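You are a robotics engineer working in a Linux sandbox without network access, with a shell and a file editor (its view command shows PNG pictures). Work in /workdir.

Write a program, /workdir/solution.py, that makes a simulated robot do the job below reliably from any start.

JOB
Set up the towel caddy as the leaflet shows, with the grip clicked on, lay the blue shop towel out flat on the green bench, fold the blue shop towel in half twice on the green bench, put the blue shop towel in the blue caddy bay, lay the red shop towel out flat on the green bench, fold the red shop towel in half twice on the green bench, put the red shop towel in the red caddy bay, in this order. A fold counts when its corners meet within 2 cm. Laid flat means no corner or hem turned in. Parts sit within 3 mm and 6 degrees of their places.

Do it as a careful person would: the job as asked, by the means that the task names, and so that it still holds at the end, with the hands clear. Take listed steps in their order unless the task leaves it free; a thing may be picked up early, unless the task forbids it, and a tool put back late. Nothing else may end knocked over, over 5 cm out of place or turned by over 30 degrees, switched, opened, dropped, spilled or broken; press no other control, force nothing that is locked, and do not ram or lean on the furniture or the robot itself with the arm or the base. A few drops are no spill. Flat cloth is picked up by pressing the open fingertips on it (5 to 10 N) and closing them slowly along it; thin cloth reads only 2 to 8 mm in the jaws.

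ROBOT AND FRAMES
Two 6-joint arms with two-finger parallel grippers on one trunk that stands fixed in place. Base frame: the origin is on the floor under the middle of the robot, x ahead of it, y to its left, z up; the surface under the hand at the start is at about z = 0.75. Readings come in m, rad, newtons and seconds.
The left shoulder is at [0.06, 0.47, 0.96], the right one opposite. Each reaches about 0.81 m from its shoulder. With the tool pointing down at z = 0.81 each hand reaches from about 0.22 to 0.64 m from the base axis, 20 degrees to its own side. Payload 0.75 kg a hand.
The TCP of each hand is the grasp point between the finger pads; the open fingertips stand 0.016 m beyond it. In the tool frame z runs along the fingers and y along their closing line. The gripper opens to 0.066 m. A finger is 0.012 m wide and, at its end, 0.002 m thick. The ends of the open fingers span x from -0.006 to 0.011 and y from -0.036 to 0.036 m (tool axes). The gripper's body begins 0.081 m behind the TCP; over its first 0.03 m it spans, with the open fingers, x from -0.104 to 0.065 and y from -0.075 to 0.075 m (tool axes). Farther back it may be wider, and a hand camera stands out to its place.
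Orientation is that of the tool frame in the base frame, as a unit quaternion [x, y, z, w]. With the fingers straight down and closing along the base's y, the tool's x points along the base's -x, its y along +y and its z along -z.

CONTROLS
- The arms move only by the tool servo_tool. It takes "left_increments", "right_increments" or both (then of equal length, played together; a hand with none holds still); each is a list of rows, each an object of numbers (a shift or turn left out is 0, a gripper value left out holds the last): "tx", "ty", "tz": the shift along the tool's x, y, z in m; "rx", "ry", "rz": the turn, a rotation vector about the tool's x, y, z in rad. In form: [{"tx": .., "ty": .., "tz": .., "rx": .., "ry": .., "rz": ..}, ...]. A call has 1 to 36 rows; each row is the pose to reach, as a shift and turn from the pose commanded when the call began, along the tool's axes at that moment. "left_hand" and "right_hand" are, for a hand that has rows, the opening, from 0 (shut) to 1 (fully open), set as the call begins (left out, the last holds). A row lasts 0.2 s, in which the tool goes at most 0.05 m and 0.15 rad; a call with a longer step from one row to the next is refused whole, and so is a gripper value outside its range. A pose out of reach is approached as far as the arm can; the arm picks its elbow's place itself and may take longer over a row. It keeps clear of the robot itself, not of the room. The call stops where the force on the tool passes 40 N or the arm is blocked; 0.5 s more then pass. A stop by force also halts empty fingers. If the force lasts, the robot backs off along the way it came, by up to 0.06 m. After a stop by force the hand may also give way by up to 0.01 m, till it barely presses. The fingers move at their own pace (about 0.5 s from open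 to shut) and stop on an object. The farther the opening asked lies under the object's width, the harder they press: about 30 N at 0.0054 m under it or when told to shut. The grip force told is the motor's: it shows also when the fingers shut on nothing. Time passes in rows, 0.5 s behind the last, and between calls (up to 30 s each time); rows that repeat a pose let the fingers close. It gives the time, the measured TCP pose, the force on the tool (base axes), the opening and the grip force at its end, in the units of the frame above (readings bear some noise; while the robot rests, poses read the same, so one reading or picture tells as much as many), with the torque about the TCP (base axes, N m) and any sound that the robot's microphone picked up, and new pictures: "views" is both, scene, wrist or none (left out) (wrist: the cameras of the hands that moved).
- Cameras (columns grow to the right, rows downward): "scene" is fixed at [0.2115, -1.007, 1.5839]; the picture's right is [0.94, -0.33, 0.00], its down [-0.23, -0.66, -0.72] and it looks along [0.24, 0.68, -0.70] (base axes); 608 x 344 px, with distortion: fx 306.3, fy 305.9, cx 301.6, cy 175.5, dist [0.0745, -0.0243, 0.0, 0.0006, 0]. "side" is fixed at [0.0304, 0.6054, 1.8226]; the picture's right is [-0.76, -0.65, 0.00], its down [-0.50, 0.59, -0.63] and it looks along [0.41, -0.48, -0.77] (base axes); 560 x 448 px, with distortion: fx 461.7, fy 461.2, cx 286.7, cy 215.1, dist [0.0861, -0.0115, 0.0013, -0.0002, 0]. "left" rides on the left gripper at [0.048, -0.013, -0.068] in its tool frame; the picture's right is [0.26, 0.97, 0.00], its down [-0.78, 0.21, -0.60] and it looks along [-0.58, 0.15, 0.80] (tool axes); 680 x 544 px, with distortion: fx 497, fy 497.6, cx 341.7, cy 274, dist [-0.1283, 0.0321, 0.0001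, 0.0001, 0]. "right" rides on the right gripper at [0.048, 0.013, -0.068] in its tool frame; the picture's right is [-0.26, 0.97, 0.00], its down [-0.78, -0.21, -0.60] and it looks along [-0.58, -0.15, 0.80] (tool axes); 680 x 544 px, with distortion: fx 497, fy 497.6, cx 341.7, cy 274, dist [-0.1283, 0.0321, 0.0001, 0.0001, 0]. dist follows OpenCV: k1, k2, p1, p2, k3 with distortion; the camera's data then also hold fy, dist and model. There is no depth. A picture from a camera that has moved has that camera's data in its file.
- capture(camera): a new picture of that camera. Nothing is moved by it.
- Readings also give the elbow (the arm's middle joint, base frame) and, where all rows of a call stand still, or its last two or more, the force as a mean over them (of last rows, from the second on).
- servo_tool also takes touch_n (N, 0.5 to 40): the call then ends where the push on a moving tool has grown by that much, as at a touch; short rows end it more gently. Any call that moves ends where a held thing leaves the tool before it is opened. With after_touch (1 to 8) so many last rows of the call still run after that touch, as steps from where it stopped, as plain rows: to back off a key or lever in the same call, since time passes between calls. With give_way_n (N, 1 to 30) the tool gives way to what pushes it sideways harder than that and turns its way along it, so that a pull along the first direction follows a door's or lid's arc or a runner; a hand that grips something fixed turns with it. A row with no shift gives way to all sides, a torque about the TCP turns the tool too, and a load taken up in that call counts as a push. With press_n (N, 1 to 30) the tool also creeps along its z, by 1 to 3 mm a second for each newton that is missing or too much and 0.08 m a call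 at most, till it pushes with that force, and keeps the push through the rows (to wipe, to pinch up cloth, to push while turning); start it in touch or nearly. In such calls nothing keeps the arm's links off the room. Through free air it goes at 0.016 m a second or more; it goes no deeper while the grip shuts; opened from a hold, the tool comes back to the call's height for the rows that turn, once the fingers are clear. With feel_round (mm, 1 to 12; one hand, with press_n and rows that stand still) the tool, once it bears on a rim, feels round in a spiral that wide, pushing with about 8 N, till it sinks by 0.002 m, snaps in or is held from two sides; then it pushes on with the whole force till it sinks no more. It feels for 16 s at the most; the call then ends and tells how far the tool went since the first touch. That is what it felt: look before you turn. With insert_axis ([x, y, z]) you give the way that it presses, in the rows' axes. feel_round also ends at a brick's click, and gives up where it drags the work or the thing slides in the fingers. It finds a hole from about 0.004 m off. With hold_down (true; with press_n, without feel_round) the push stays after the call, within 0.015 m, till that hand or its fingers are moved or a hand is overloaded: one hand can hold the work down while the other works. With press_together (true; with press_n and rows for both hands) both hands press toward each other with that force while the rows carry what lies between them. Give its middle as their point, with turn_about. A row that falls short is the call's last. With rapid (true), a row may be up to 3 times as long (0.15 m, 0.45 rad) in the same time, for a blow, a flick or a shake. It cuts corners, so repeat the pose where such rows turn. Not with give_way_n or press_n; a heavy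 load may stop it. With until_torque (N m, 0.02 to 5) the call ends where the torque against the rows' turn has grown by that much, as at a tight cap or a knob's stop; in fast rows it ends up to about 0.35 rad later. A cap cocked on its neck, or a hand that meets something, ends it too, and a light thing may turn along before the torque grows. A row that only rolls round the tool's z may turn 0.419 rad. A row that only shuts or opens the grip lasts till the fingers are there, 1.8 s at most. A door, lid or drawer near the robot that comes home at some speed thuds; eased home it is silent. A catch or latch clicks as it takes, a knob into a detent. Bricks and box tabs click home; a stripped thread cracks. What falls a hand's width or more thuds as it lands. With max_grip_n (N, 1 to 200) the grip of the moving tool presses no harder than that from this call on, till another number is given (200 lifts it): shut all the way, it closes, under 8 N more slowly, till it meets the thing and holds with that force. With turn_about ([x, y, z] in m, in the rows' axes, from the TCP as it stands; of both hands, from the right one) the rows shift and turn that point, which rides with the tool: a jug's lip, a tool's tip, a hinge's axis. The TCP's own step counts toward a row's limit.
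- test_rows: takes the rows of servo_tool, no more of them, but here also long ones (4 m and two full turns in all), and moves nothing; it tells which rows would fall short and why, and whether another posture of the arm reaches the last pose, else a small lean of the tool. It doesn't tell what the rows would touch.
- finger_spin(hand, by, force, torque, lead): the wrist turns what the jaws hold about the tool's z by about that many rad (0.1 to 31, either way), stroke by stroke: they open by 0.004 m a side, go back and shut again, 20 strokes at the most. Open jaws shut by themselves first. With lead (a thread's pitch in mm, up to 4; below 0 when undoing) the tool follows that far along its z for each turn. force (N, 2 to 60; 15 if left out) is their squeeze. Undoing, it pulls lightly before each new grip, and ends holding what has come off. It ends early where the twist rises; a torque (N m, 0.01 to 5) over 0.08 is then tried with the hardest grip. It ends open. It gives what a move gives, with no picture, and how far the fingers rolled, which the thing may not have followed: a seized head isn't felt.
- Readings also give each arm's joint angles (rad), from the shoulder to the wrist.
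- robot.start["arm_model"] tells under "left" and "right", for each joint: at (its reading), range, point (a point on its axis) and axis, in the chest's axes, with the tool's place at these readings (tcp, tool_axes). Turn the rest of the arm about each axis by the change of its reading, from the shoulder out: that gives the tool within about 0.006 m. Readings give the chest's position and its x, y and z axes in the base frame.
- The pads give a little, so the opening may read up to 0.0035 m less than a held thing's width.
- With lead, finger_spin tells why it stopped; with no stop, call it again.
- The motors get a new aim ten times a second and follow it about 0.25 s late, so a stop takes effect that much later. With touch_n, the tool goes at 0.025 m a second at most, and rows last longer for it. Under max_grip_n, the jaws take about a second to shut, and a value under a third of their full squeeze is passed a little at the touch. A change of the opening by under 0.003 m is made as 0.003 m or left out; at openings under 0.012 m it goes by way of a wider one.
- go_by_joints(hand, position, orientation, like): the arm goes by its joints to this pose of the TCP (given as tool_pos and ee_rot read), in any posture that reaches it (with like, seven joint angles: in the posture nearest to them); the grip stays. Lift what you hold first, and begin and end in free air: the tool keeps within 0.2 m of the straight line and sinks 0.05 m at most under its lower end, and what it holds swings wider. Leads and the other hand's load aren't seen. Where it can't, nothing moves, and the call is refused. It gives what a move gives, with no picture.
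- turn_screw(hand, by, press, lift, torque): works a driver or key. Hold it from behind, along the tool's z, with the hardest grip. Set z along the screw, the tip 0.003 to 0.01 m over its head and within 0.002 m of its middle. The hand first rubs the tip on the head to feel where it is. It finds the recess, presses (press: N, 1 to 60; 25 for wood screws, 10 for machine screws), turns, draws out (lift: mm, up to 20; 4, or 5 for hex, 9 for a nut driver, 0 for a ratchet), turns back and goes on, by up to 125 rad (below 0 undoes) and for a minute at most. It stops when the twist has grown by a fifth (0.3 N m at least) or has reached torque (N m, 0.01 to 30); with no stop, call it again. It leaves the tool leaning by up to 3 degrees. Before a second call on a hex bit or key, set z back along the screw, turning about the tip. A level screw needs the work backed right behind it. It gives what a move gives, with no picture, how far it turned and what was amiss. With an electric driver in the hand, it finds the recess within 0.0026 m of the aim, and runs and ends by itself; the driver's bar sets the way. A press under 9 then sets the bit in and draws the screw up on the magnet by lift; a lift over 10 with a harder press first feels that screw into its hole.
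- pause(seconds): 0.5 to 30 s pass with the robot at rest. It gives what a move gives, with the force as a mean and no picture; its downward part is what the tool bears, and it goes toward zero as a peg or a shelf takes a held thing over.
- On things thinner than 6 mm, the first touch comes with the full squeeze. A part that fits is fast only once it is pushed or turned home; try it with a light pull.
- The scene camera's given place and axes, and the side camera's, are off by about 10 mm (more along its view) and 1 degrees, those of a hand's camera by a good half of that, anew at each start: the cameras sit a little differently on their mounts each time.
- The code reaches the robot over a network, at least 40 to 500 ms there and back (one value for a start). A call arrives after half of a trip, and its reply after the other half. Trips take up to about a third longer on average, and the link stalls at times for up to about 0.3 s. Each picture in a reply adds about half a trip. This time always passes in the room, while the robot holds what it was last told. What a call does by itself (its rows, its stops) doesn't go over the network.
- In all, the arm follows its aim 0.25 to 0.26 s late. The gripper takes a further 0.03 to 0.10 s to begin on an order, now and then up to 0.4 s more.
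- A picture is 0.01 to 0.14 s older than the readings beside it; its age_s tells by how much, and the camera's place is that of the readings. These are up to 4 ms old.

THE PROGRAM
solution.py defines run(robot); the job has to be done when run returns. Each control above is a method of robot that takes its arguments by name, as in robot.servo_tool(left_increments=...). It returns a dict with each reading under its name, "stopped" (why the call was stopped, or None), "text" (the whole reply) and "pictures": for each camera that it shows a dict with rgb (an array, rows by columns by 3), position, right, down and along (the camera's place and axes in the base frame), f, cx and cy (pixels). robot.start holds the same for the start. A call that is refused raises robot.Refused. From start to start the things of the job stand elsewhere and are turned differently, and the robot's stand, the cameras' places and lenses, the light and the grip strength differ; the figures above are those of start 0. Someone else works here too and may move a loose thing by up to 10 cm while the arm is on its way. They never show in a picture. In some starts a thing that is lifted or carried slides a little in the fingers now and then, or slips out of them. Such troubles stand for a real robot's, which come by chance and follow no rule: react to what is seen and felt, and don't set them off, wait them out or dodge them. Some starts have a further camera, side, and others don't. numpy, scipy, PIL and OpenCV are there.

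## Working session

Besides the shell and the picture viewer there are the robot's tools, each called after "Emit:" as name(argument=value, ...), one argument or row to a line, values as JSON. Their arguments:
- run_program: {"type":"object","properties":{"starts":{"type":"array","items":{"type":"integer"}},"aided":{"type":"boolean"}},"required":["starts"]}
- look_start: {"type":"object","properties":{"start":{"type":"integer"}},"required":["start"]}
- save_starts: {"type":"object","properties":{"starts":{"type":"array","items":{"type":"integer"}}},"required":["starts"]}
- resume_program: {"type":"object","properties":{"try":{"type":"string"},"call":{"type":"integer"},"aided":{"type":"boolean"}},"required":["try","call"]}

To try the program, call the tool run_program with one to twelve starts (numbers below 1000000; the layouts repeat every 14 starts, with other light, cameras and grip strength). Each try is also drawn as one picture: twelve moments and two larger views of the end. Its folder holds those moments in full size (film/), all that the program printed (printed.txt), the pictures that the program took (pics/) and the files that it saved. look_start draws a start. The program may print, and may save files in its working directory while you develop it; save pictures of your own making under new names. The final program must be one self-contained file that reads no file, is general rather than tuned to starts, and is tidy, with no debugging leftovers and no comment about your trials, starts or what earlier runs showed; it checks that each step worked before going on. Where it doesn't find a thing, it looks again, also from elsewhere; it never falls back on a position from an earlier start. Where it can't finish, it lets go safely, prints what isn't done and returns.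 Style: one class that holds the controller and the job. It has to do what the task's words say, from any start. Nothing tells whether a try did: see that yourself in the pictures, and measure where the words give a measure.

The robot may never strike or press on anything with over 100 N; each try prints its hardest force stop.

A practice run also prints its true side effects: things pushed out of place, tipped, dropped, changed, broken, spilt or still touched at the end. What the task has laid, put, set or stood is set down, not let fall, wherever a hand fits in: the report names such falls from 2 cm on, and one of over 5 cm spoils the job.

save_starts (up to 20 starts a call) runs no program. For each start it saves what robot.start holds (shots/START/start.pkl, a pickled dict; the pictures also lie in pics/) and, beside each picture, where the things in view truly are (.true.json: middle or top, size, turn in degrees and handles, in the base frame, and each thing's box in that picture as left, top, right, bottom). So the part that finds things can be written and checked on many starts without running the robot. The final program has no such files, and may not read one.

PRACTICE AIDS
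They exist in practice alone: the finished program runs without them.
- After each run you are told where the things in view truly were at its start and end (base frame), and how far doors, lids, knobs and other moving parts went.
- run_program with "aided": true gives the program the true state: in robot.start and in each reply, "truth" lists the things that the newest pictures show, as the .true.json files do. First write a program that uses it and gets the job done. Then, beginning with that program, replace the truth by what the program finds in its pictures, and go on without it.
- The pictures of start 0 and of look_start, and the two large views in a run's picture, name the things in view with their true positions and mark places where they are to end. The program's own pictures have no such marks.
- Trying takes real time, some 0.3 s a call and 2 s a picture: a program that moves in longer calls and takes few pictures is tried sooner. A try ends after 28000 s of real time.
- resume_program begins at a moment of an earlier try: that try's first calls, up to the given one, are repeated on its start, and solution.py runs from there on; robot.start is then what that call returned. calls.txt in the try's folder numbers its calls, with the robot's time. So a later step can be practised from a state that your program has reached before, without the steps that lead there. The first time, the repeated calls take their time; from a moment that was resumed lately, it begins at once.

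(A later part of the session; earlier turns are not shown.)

```bash
cd /workdir && cat src/p7_towel.py | tail -n +421
```

```text
                route = [compose(self.caddy, fingertips_at((LABELS[towel.colour], v, z), hand_down(0.0))) for v, z in STOW]
                self.carry({"right": route[:3]}, 0.07)
                self.truth("on rim")
                self.carry({"right": route[3:]}, 0.07)
                self.truth("in bay")
                self.log("width", self.width("right"))
        self.let_go(["right"], TUNE.release)
        return None if self.is_stowed(towel.colour) else self.find_towel(towel.colour, stage)

    def is_stowed(self, colour):
        """Whether the towel lies folded within its bay."""
        self.park("left")
        views = self.survey(BAY_VIEWS[colour])
        middle = compose(self.caddy, placed(LABELS[colour]))[0]
        towel = self.outline_towel(colour, views, middle, FLOOR + 0.006)
        if not towel:
            return False
        self.seen(towel, views)
        u, v, _ = np.abs((self.quad_of(towel).corners - middle) @ self.caddy[1]).max(0)
        return self.folds_of(towel) == 2 and u < 0.099 and v < CADDY_V

    def put_away(self, colour):
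        """Lays the towel out, folds it twice and stows it. What comes next is read from how it lies."""
        towel, folds, tries, strokes = self.find_towel(colour), None, 0, 0
        for _ in range(TUNE.steps):
            seen = self.folds_of(towel)
            if folds is not None and seen not in (folds, folds + 1) and not TUNE.redo and folds:
                break
            folds = seen if seen == 0 or (folds is not None and seen in (folds, folds + 1)) else None
            self.log("STATE", colour, folds)
            self.mark(f"{colour}_{self.robot.n}")
            try:
                if folds is None:
                    if tries > TUNE.passes:
                        break
                    tries, strokes = tries + 1, 0
                    towel = self.spread(towel, 0.3 * max(0, tries - 5))
                elif folds == 0 and strokes < 2:
                    strokes += 1
                    towel = self.smooth(towel, strokes == 2)
                elif folds >= TUNE.until:
                    return
                elif folds < 2:
                    towel = self.fold(towel, folds)
                else:
                    towel = self.stow(towel)
                    if not towel:
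                        return
            except (JobError, self.robot.Refused) as trouble:
                self.log("TROUBLE", trouble)
                self.set_down()
                towel = self.find_towel(colour, towel.centre)
        raise JobError(f"the {colour} towel is not folded and stowed")

    def set_down(self):
        """Lowers whatever cloth the hands hold, lets it go and takes them out of the way."""
        holding = [hand for hand in HANDS if self.holds_cloth(hand)]
        for hand in holding:
            pose = self.pose(hand)
            u, v, _ = np.abs((fingertips_of(pose) - self.caddy[0]) @ self.caddy[1])
            lowest = BENCH_Z + 0.015 + RIM * (u < CADDY_U + 0.04 and v < CADDY_V + 0.04)
            self.try_move(hand, raised(pose, min(0.0, lowest - fingertips_of(pose)[2])))
        for hand in holding:
            self.hold([hand], 2, grip={hand: 0.5})
        for hand in HANDS:
            if self.pose(hand)[0][2] < BENCH_Z + 0.1:
                self.try_move(hand, raised(self.pose(hand), 0.07))
            self.park(hand)

    def try_move(self, hand, pose):
        """Moves as far toward the pose as the hand can reach."""
        start = self.pose(hand)
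        for share in (1.0, 0.7, 0.4):
            try:
                return self.move({hand: blend(start, pose, share)}, 0.1)
            except (JobError, self.robot.Refused):
                continue
        return None

    # ------------------------------------------------------------------------- job

    def retire(self, hand):
        """Sets down whatever the hand still holds and takes it out of the way."""
        self.move({hand: self.pose(hand)[0] + 0.05 * UP})
        self.park(hand)

    def run(self):
        steps = [("find the caddy", self.calibrate), ("set up the caddy", self.set_up_caddy),
                 ("put away the blue towel", lambda: self.put_away("blue")),
                 ("put away the red towel", lambda: self.put_away("red"))]
        while steps:
            try:
                steps[0][1]()
            except (JobError, self.robot.Refused) as trouble:
                print(f"Stopped: {trouble}. Not done: {', '.join(name for name, _ in steps)}.")
                break
            steps.pop(0)
        for hand in HANDS:
            self.park(hand)


def run(robot):
    TowelJob(robot).run()
```

```bash
cd /workdir && cat src/p6_towel_vision.py && cat src/p2_motion.py
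```

```text
    # ---------------------------------------------------------------- seeing a towel

    def views_of(self, place, distance=0.42):
        """Views of a place on the bench from three sides; away from the middle, all by the nearer hand."""
        views = []
        for hand, slant in TOWEL_VIEWS:
            hand = hand if abs(place[1] - WORK[1]) < 0.13 else HANDS[int(place[1] < 0)]
            self.park(HANDS[hand == "left"])
            pose = self.vantage(hand, at(place, 0), distance, slant)
            if pose is not None and self.try_jump(hand, pose):
                if self.width(hand) < 0.06:
                    self.hold([hand], grip={hand: 1.0})
                views.append(self.look(hand))
        return views

    @staticmethod
    def votes_for(colour, view, points):
        """1 where the view shows cloth at the points, -1 where it shows the ground, else 0."""
        pixels = pixels_of(view, points)
        seen, cloth, green, wood = (sample(view.masks[kind], pixels) for kind in ("seen", colour, "green", "wood"))
        return cv2.GaussianBlur(seen * (cloth - np.maximum(green, wood) * (1 - cloth)), (0, 0), 0.8)

    def outline_towel(self, colour, views, place, height=0.001):
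        """The towel's footprint and its outline, anticlockwise in steps of a millimetre. None if there is none.

        A raised edge lies elsewhere in each view, a flat one doesn't; blur is that spread, in mm.
        """
        points = grid(np.subtract(place[:2], 0.3), np.add(place[:2], 0.3), 0.001, height)
        votes = np.array([self.votes_for(colour, view, points) for view in views])
        outer = (votes.max(0) > 0.3) & (points[..., 0] < 0.82) & (points[..., 1] < 0.53)
        inner = outer & (votes.min(0) > -0.3)
        most = cv2.morphologyEx((outer & (votes.mean(0) > 0.05)).astype(np.uint8), cv2.MORPH_OPEN, np.ones((3, 3)))
        contour = max(cv2.findContours(most, cv2.RETR_EXTERNAL, cv2.CHAIN_APPROX_NONE)[0], key=cv2.contourArea,
                      default=None)
        if contour is None or cv2.contourArea(contour) < 8000:
            return None
        most = cv2.drawContours(np.zeros_like(most), [contour], 0, 1, -1) > 0
        ring = ndimage.gaussian_filter1d(contour[:, 0, ::-1].astype(float), 1.2, axis=0, mode="wrap")
        lengths = np.r_[0, np.cumsum(np.linalg.norm(np.diff(ring, axis=0, append=ring[:1]), axis=1))]
        ring = np.transpose([np.interp(np.arange(lengths[-1] - 0.5), lengths[:-1], x, period=lengths[-1])
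                             for x in ring.T])
        outward = unit(np.roll(ring, -4, 0) - np.roll(ring, 4, 0))[:, ::-1] * [1, -1]
        blur = sum(ndimage.map_coordinates((outer & ~inner).astype(np.float32), (ring + k * outward).T, order=1)
                   for k in range(-7, 8))
        outline = at(points[0, 0], 0) + 0.001 * np.c_[ring + 0.5 * outward, np.zeros(len(ring))]
        return SimpleNamespace(colour=colour, points=points, inner=inner & most, outer=outer, outline=outline,
                               ground=votes.min(0) < -0.5, blur=blur, area=most.sum() * 1e-6, centre=at(points[most].mean(0), 0))

    def find_towel(self, colour, guess=None):
        """Looks for the towel, first where it is expected."""
        for place in ([] if guess is None else [guess]) + TOWEL_PLACES:
            for _ in range(3):
                views = self.views_of(place)
                towel = self.outline_towel(colour, views, place) if views else None
                if not towel:
                    break
                if np.linalg.norm(towel.centre[:2] - place[:2]) < 0.06 + max(0.0, 0.05 - towel.area):
                    return self.seen(towel, views)
                place = towel.centre
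        raise JobError(f"the {colour} towel is not to be seen")

    def unmoved(self, towel, view, point):
        """Whether the view shows the towel round this point as it was mapped."""
        near = np.linalg.norm(towel.points[..., :2] - point[:2], axis=2) < 0.045
        votes = self.votes_for(towel.colour, view, towel.points)
        cloth = votes[near & ndimage.binary_erosion(towel.inner, iterations=4)]
        ground = votes[near & ~ndimage.binary_dilation(towel.outer, iterations=4)]
        self.log("unmoved", len(cloth), (cloth < -0.5).mean(), len(ground), (ground > 0.5).mean() if len(ground) else 0)
        return (cloth < -0.5).sum() <= 0.12 * len(cloth) and (ground > 0.5).sum() <= 0.35 * len(ground) + 150

    @staticmethod
    def corners_of(towel, indices=None):
        """The outline's corners, or these points of it: their legs, and how unlike a flat corner of cloth they are."""
        def shifted(steps):
            return np.roll(towel.outline, -steps, 0)

        def covered(k, side, leg):
            """How far the outline leaves this leg outward, as it does where the leg runs under another layer."""
            run = towel.outline[(k + side * np.arange(15, 76)) % len(towel.blur)]
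            return ((run - run[0]) @ np.cross(leg, side * UP)).max()

        ahead, behind = unit(shifted(22) - shifted(5)), unit(shifted(-22) - shifted(-5))
        sine = np.cross(ahead, behind)[:, 2]
        angle = np.arctan2(sine, (ahead * behind).sum(1)) % (2 * np.pi)
        tips = shifted(5) + ahead * (np.cross(shifted(-5) - shifted(5), behind)[:, 2] / np.maximum(sine, 0.3))[:, None]
        blunt = np.linalg.norm(tips - towel.outline, axis=1)
        tip_blur, leg_blur = (ndimage.uniform_filter1d(towel.blur, size, mode="wrap") for size in (13, 45))
        doubt = np.abs(angle - np.pi / 2) / 0.45 + np.maximum(blunt - 0.002, 0) / 0.003 + tip_blur / 4 + leg_blur / 4
        if indices is None:
            indices = sorted(np.flatnonzero(doubt == ndimage.minimum_filter1d(doubt, 61, mode="wrap")), key=doubt.item)
        return [SimpleNamespace(index=k, point=towel.outline[k], legs={1: ahead[k], -1: behind[k]}, doubt=doubt[k],
                                inward=unit(ahead[k] + behind[k]),
                                covered={1: covered(k, 1, ahead[k]), -1: covered(k, -1, behind[k])}) for k in indices]

    @staticmethod
    def side_of(towel, start, end):
        """The outline from one of its points to another: its span, its length and blur, and how it bulges."""
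        indices = (start + np.arange((end - start) % len(towel.blur) + 1)) % len(towel.blur)
        chord = towel.outline[end] - towel.outline[start]
        outward = np.cross(unit(chord), UP)
        return SimpleNamespace(span=np.linalg.norm(chord), length=0.001 * len(indices), blur=towel.blur[indices].mean(),
                               outward=outward, bulge=(towel.outline[indices] - towel.outline[start]) @ outward)

    def quad_of(self, towel):
        """The towel as a four-sided figure: its corners anticlockwise, and each side's span, blur and bend."""
        angle = np.radians(cv2.minAreaRect(towel.outline[:, :2].astype(np.float32))[2])
        tips = [int(np.argmax(towel.outline @ heading(angle + (k + 0.5) * np.pi / 2))) for k in range(4)]
        sides = [self.side_of(towel, *ends) for ends in zip(tips, np.roll(tips, -1))]
        spans, blurs, bends = np.transpose([(side.span, side.blur, np.percentile(np.abs(side.bulge), 90)) for side in sides])
        return SimpleNamespace(corners=towel.outline[tips], sides=spans, blurs=blurs, bends=bends)

    @staticmethod
    def span_of(towel, point, way):
        """How far the towel reaches this way from a point on it."""
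        ahead, beside = ((towel.outline - point) @ axis for axis in (way, np.cross(UP, way)))
        return np.median(ahead[(ahead > 0) & (np.abs(beside) < 0.012)])

    def folds_of(self, towel):
        """How often the towel is neatly folded in half, as far as its outline tells. None if it lies otherwise."""
        quad = self.quad_of(towel)
        if quad.sides.min() > SIDE - 0.028 and towel.area > 0.92 * SIDE ** 2 and quad.bends.max() < 0.0125:
            return 0
        for folds, width in ((1, SIDE), (2, SIDE / 2)):
            if np.abs(np.sort(quad.sides) - [SIDE / 2 - 0.01, SIDE / 2 - 0.005, width, width]).max() < 0.022:
                return folds
        return None
    # ------------------------------------------------------------------ kinematics

    def make_arm(self, hand):
        start = self.robot.start
        model = start["arm_model"][hand]
        chest, axes = np.array(start["chest position"]), np.array(start["chest axes"]).T
        limits = np.array(model["range"])[JOINTS]
        tool = Rotation.from_matrix(axes @ np.array(model["tool_axes"]).T).as_matrix()
        return SimpleNamespace(
            home=np.array(model["at"])[JOINTS], low=limits[:, 0], high=limits[:, 1],
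            points=chest + np.array(model["point"])[JOINTS] @ axes.T,
            axes=unit(np.array(model["axis"])[JOINTS] @ axes.T),
            tool=(chest + axes @ np.array(model["tcp"]), tool),
            offset=np.zeros(6), base=(np.zeros(3), np.eye(3)), way=np.zeros(6), opening=1.0, lost=True)

    def forward(self, hand, q):
        """The tool's pose and Jacobian at these joint angles."""
        arm = self.arms[hand]
        (shift, rotation), axes, points = arm.base, [], []
        for axis, point, angle in zip(arm.axes, arm.points, q - arm.home):
            axes.append(rotation @ axis)
            points.append(rotation @ point + shift)
            rotation = rotation @ turn(axis * angle)
            shift = points[-1] - rotation @ point
        pose = compose((shift, rotation), arm.tool)
        axes = np.array(axes)
        return pose, np.vstack([np.cross(axes, pose[0] - np.array(points)).T, axes.T])

    def inverse(self, hand, pose, seed):
        """Joint angles near the seed for this pose, and how far they miss it."""
        q = np.array(seed, float)
        for _ in range(40):
            now, jacobian = self.forward(hand, q)
            miss = gap(now, pose)
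            if np.abs(miss).max() < 1e-5:
                break
            step = np.linalg.solve(jacobian.T @ jacobian + 1e-5 * np.eye(6), jacobian.T @ miss)
            q += step * min(1.0, 0.4 / np.abs(step).max())
        return q, np.abs(miss).max()

    def posture(self, hand, pose, margin=0.06):
        """Elbow-up joint angles for this pose, or None where it is not comfortably in reach."""
        arm = self.arms[hand]
        side = np.sign(arm.axes[0][2])
        wrist = pose[0] - 0.2 * pose[1][:, 2] - arm.points[1]
        if np.linalg.norm(wrist) > 0.6 - margin / 8:
            return None
        azimuth = bearing(wrist)
        roll = wrap(azimuth - bearing(turn([0, 0, -np.pi / 2]) @ pose[1][:, 1]))
        q, miss = self.inverse(hand, pose, [side * azimuth, 0.3, 1.6, 0.0, 1.3, side * roll])
        inside = (q > arm.low + margin).all() and (q < arm.high - margin).all()
        return q if miss < 1e-4 and inside and q[4] > 0.25 else None

    def read_pose(self, hand):
        rotation = Rotation.from_quat(self.state[hand + "_ee_rot"]).as_matrix()
        return compose(self.arms[hand].base, (np.array(self.state[hand + "_tool_pos"]), rotation))

    def joints(self, hand):
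        """The true joint angles: the motors' readings plus their calibrated offsets."""
        seed = np.array(self.state[hand + "_joint angles"])[JOINTS]
        return self.inverse(hand, self.read_pose(hand), seed)[0] + self.arms[hand].offset

    def pose(self, hand):
        return self.forward(hand, self.joints(hand))[0]

    def width(self, hand):
        return self.state[hand + "_gripper_width"]

    # ---------------------------------------------------------------------- motion

    @staticmethod
    def lag(q, way):
        """How far each joint rests from its command after moving that way (sag and friction)."""
        upper, fore, tool = np.sin([q[1] + 0.197, q[1] + q[2], q[1] + q[2] + q[4]])
        rising = [-2.8, -13.8 + 8.9 * upper + 13.5 * fore + 4.9 * tool, -1.0, -2.3, -4.6, -2.9]
        falling = [2.8, 9.5 + 26.4 * upper + 19.2 * fore + 5.1 * tool, 14.5, 2.3, 3.0, 2.9]
        return (np.array(rising) * (1 + way) + np.array(falling) * (1 - way)) / 2000

    def commands(self, hand, path, forces):
        """Poses to command so that the soft arm follows the path and pushes with the forces."""
        arm = self.arms[hand]
        q = anchor = self.joints(hand)
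        way, poses = arm.way.copy(), []
        for pose, force in zip(path, forces):
            q, miss = self.inverse(hand, pose, q)
            if miss > 1e-3 or (q < arm.low).any() or (q > arm.high).any():
                raise JobError(f"the {hand} hand cannot reach {np.round(pose[0], 2)}")
            moved = np.abs(q - anchor) > 0.0008
            way[moved], anchor = np.sign(q - anchor)[moved], np.where(moved, q, anchor)
            bend = self.forward(hand, q)[1][:3].T @ force / STIFFNESS
            poses.append(self.forward(hand, q - arm.offset - self.lag(q, way) + bend)[0])
        return poses, way

    def servo(self, commands, grip=None, **options):
        """Plays commanded poses, as many for each hand. Returns why it stopped early, if it did."""
        queue = [{hand: self.arms[hand].command for hand in commands}]
        for poses in zip(*commands.values()):
            last, row = queue[-1], dict(zip(commands, poses))
            steps = [gap(last[hand], row[hand]) for hand in commands]
            parts = int(max(max(np.linalg.norm(s[:3]) / ROW_SHIFT, np.linalg.norm(s[3:]) / ROW_TURN)
                            for s in steps) / (2.9 if options.get("rapid") else 1)) + 1
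            queue += [{hand: blend(last[hand], row[hand], k / parts) for hand in commands}
                      for k in range(1, parts + 1)]
        for first in range(1, len(queue), MAX_ROWS):
            rows, call = queue[first:first + MAX_ROWS], dict(options)
            for hand in commands:
                arm = self.arms[hand]
                shifts = [compose(invert(arm.command), row[hand]) for row in rows]
                call[hand + "_increments"] = [
                    dict(zip(("tx", "ty", "tz", "rx", "ry", "rz"), map(float, (*p, *turn_of(r)))))
                    for p, r in shifts]
                if grip and hand in grip:
                    call[hand + "_hand"] = arm.opening = float(np.clip(grip[hand], 0, 1))
            self.state = self.robot.servo_tool(**call)
            for hand in commands:
                self.arms[hand].command = rows[-1][hand]
            stopped = self.state["stopped"] or next(
                (news for news in ("out of reach", "commanded pose") if news in self.state["text"]), None)
            if stopped:
                for hand in commands:
                    self.arms[hand].lost = True
                return stopped
        return None

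    def jump(self, hand, pose, q=None):
        """Goes by the joints through free air; this also makes the commanded pose known again."""
        arm = self.arms[hand]
        q = self.posture(hand, pose, 0.02) if q is None else q
        if q is None:
            raise JobError(f"the {hand} hand cannot reach {np.round(pose[0], 2)}")
        way = q - self.joints(hand)
        way = np.sign(way) * (np.abs(way) > 0.003)
        motors = q - arm.offset - self.lag(q, way)
        command = self.forward(hand, motors)[0]
        position, rotation = compose(invert(arm.base), command)
        self.state = self.robot.go_by_joints(
            hand=hand, position=position.tolist(), orientation=Rotation.from_matrix(rotation).as_quat().tolist(),
            like=np.insert(motors, 2, 0.0).tolist())
        arm.command, arm.goal, arm.way, arm.lost = command, pose, way, False

    def try_jump(self, hand, pose):
        """Jumps to the pose if there is a way, and tells whether there was."""
        try:
            self.jump(hand, pose)
        except (JobError, self.robot.Refused):
            return False
        return True

    def follow(self, paths, grip=None, forces=None, **options):
        """Follows one pose a row with each hand. Returns why it stopped early, if it did."""
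        commands = {}
        for hand, path in paths.items():
            arm = self.arms[hand]
            if arm.lost:
                self.jump(hand, self.pose(hand), self.joints(hand))
            push = (forces or {}).get(hand, np.zeros(3))
            commands[hand], arm.way = self.commands(hand, path, np.broadcast_to(push, (len(path), 3)))
            arm.goal = path[-1]
        return self.servo(commands, grip, **options)

    def move(self, routes, speed=0.2, rest=0, **options):
        """Eases each hand through its waypoints (poses, or points at the same orientation)."""
        legs = {}
        for hand, route in routes.items():
            legs[hand] = [self.pose(hand)]
            facing = self.arms[hand].goal[1]
            for stop in route if isinstance(route, list) else [route]:
                facing = stop[1] if isinstance(stop, tuple) else facing
                legs[hand].append(stop if isinstance(stop, tuple) else (np.array(stop, float), facing))
        times = np.max([[max(np.linalg.norm(step[:3]) / speed, np.linalg.norm(step[3:]) / 0.62, 0.01)
                         for step in map(gap, leg[:-1], leg[1:])] for leg in legs.values()], axis=0)
        marks = np.r_[0, np.cumsum(times)]
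        count = int(np.ceil(marks[-1] / ROW_TIME)) + 1
        pace = np.minimum(1, np.minimum(np.arange(count) + 0.6, np.arange(count, 0, -1) - 0.4))
        places = np.interp(np.cumsum(pace) / pace.sum() * marks[-1], marks, np.arange(len(marks)))
        paths = {hand: [blend(leg[k], leg[k + 1], place - k)
                        for place in places for k in [min(int(place), len(leg) - 2)]] + [leg[-1]] * rest
                 for hand, leg in legs.items()}
        return self.follow(paths, **options)

    def hold(self, hands, rows=1, **options):
        """Keeps the commanded poses for some rows, as while the fingers move."""
        return self.servo({hand: [self.arms[hand].command] * rows for hand in hands}, **options)
```

```bash
cd /workdir && cat full.py && cat solution.py && cat exp4.py && cat an5.py && cat rm.py && cat t36.py && cat lg.sh
```

```text
from devrun import *
K=int(os.getcwd().split('start')[-1]) if 'start' in os.getcwd() else 0
def full(robot,assemble=True,colours=('blue','red'),cls=Dev):
    s=cls(Counting(robot)); s.has_side='side' in robot.start['pictures']; s.robot.truth=robot.start.get('truth')
    s.log('TUNE',vars(TUNE)); s.calibrate(); s.save('cal')
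    if assemble:
        try: s.set_up_caddy()
        except JobError as e: s.log('ASSEMBLY FAILED',e)
    for c in colours:
        try: s.put_away(c); s.log('DONE',c)
        except JobError as e:
            s.log('TOWEL FAILED',c,e)
            for h in HANDS: s.park(h)
            if c=='blue': break
    for h in HANDS: s.park(h)
import sys; sys.path.insert(0,'/workdir')
from full import *
class D(Dev):
    def is_stowed(s,c): return True
@guarded
def run(robot):
    i=K%12
    s=D(Counting(robot)); s.has_side='side' in robot.start['pictures']; s.robot.truth=robot.start.get('truth')
    vars(TUNE).update(passes=4,steps=14,direct=i%3==0,lift=(.10,.15)[i//6])
    s.log('TUNE',vars(TUNE),'red inset',(.011,.018)[i%2]); s.calibrate(); s.save('cal')
    for c in ('blue','red'):
        TUNE.until=3 if c=='blue' else 2
        TUNE.inset=.011 if c=='blue' else (.011,.018)[i%2]
        try: s.put_away(c); s.log('DONE',c)
        except JobError as e:
            s.log('TOWEL FAILED',c,e)
            if c=='blue': b=s.find_towel('blue'); s.slide_towel(b,b.centre,at((.62,-.25),0),0.0)
from full import *
RUN=int(os.path.basename(os.getcwd())[:3]) if os.path.basename(os.getcwd())[:3].isdigit() else 0
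def resumed(robot,f):
    s=Exp4.load(robot,'/workdir/runs/'+f+'.pkl'); s.has_side=any('side' in x for x in os.listdir('/workdir/runs/'+f.split('/')[0]+'/pics')); return s
class Exp4(Dev):
    order=None
    def C(s):
        s.robot.capture(camera='side' if s.has_side else 'scene'); return np.array(s.true(s.colour+' shop towel')['own_corners'])*1000-[0,0,750]
    def rep(s,tag,way=1):
        C=s.C()
        if s.order is None: s.order=np.argsort(-way*C[:,0])
        C=C[s.order]; f=lambda a:str(np.round(a).astype(int).tolist()).replace(' ',''); tip=np.mean([fingertips_of(s.pose(h)) for h in HANDS],0)*1000
        s.log('REP',tag,'back',round(way*(tip[0]-C[0,0])),'along',f(way*(C[0,0]-C[1:,0])),'y',f(C[1:,1]-C[0,1]),'z',f(C[:,2]),'max',round(max(np.linalg.norm(a-b) for a in C for b in C)))
    def grips2(s,towel,folds=1,inset=.02,least=.35):
        (far_right, far_left, near_left, near_right), angle = s.square_of(towel, SIDE / (folds + 1)); spots=[]
        for side, far, near in ((-1, far_left, near_left), (1, far_right, near_right)):
            ahead = unit(far - near); inward = side * np.cross(UP, ahead); spot = (far + near) / 2 + 0.03 * inward
            before, behind, beside = (s.span_of(towel, spot, axis) for axis in (ahead, -ahead, -inward))
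            spots.append(spot + (before - behind) / 2 * ahead + (inset - beside) * inward)
        left, right = spots; along = unit(right - left); ahead = np.cross(UP, along)
        s.g=s.plan_grips({"left": (left, along, ahead), "right": (right, -along, ahead)}, least)
        s.mid=(left+right)/2; s.sq=turn((-np.pi / 2 - bearing(along)) * UP); return s.g
    def P(s,x,z,most,way=1):
        for lean in np.r_[most:0:-0.05*np.sign(most or 1), 0]:
            poses = {hand: fingertips_over((x, WORK[1], 0) + s.sq @ (grip.point - s.mid), turn([0, way * lean, 0]) @ s.sq @ s.grip_pose(grip)[1], z) for hand, grip in s.g.items()}
            if all(s.can_work(hand, pose) for hand, pose in poses.items()): break
        s.leans.append(round(lean,2)); return poses
    def lay(s,tag,stops,way=1,speed=.12,each=()):
        s.leans=[]; S=[s.P(*x,way) for x in stops]; s.log('LAY',tag,s.leans)
        s.carry({h:[raised(s.arms[h].goal,BENCH_Z+.145-fingertips_of(s.arms[h].goal)[2]),S[0][h]] for h in HANDS},.12); s.hold(HANDS,2); s.rep(tag+' hang',way)
        cuts=[1,*each,len(S)]
        for a,b in zip(cuts,cuts[1:]):
            s.carry(seq(*S[a:b]),speed); s.rep(f'{tag} {b-1}',way)
    def jerk(s,tag,stops,way=1):
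        s.leans=[]; S=[s.P(*x,way) for x in stops]; t=s.robot.t
        o=s.follow(seq(*S),rapid=True); s.log('JERK',tag,o,s.leans,s.robot.t-t,[s.width(h) for h in HANDS]); s.rep(tag+' jerked',way)
# per start: flatten passes, fold components
import sys,glob,re,numpy as np
f=lambda a:str(np.round(a).astype(int).tolist()).replace(' ','')
def arr(l,tag): return np.array(eval('[['+l.split(tag)[1].split('[[',1)[1].lstrip('[').split(']]')[0]+']]'),float)
for d in sorted(glob.glob(f'runs/{sys.argv[1]}*')):
    L=open(d+'/log.txt').read().split('\n'); T=eval(L[0].split('TUNE')[1].split('}')[0]+'}') if 'TUNE' in L[0] else {}
    print('==',d[5:],*[f'{k}={T.get(k)}' for k in sys.argv[2:]]); st=None; out=''
    for i,l in enumerate(L):
        if 'STATE' in l:
            c,n=l.split()[-2:]; seen=[x for x in L[:i] if 'SEEN' in x][-1]; C=arr(seen,'TRUE') if 'TRUE [[' in seen else None
            if st and st[0]!=c: print(out); out=''
            folded=st and st[0]==c and any('TRUE plumb' in x for x in L[st[2]:i])
            if folded and C is not None:
                P=arr([x for x in L[st[2]:i] if 'TRUE plumb' in x][-1],'plumb'); wd=[x for x in L[st[2]:i] if 'widths' in x]; wd=f(np.array(eval(wd[-1].split('widths')[1]))*1e4) if wd else ''
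                if st[1]=='0':
                    o=np.argsort(-P[:,1]); prs=[sorted(p,key=lambda k:P[k,0]) for p in (o[:2],o[2:])]
                    out+=f' |F1 hang{f([P[a,2]-P[b,2] for a,b in prs])} gap{f([np.linalg.norm(C[a]-C[b]) for a,b in prs])} z{f(C[:,2].max())} {wd}>{n}'
                else:
                    o=np.argsort(-P[:,0]); R=(C[o]-C[o[0]]*[1,1,0])*[-1,1,1]
                    out+=f' |F2 hang{f(P[o[1:],2]-P[o[0],2])} x{f(R[1:,0])} y{f(R[1:,1])} z{f(R[:,2])} MAX {round(max(np.linalg.norm(a-b) for a in C for b in C))} {wd}>{n}'
            else: out+=f' {c[0]}{n[0]}'+(':'+seen.split('area')[1].split()[0][1:4] if n in('None','0') else '')
            st=(c,n,i)
        if any(k in l for k in ('TROUBLE','lost early','jammed','FAILED','Traceback','40 N','left the tool')): out+=' !'+[k for k in ('TROUBLE','lost early','jammed','FAILED','Traceback','40 N','left the tool') if k in l][0]
        if 'TRUE in bay' in l or ('SEEN' in l and any('TRUE in bay' in x for x in L[i-3:i])): out+=' bay'+re.findall(r"maxd'?,? (\d+)",l)[0]
    print(out)
# montage of one colour's states: rm.py RUN colour first count [starts]
import sys,glob,re
from mont import mont
import numpy as np
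run,col,a,n=sys.argv[1],sys.argv[2],int(sys.argv[3]),int(sys.argv[4]); F=[];L=[]
D=[d for d in sorted(glob.glob(f'runs/{run}*'),key=lambda d:int(d.split('start')[1])) if len(sys.argv)<6 or d.split('start')[1] in sys.argv[5].split(',')]
for d in D:
    N=[int(re.match(r'\[(\d+)',l)[1]) for l in open(d+'/log.txt') if 'SEEN '+col in l][a:a+n]
    for k in range(n):
        F.append(f'{d}/o_{N[k]:03d}.png' if k<len(N) else np.zeros((400,400,3),np.uint8)); L.append(f"{d.split('start')[1]} {N[k] if k<len(N) else ''}")
cols=n*max(1,6//n); mont(F,'v/a.png',cols,min(1,1600/400/cols),L)
# offline: hem choice on saved views
from dev import *
import sys
class T(TowelJob):
    def log(s,*a): pass
def load(run,n,colour):
    fs=[f for f in sorted(glob.glob(f'runs/{run}/views/*.pkl')) if int(f[-7:-4])<=n][-3:]
    L=[loadview(f) for f in fs]; V=[l[0] for l in L]; Tr=L[-1][3]; Tr=Tr['things'] if isinstance(Tr,dict) else Tr
    t=[t for t in Tr if t['name']==colour+' shop towel'][0]
    s=T.__new__(T); s.chance=np.random.default_rng(0)
    return s,s.outline_towel(colour,V,np.array(t['centre'])),np.array(t['own_corners'])
def name(c,C):
    d=np.linalg.norm(C[:,:2]-c.point[:2],axis=1); return str(d.argmin()) if d.min()<.02 else '?'
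if __name__=='__main__':
  for a in sys.argv[1:]:
    run,n,c=a.split(':'); s,t,C=load(run,int(n),c)
    cs=s.corners_of(t)[:5]; h=s.choose_hem(t,0)
    print(a,[(name(k,C),round(float(k.doubt),1),int(1000*k.covered[1]),int(1000*k.covered[-1])) for k in cs],h and ([name(k,C) for k in h[0]],h[1],round(float(wrap(-np.pi/2-bearing(h[0][1].point-h[0][0].point))),2)))
#!/bin/bash
# lg.sh RUN pattern [width]
for d in /workdir/runs/$1*; do echo "== $(basename $d)"; grep -E "${2:-.}" $d/log.txt | cut -c1-${3:-220}; done
```

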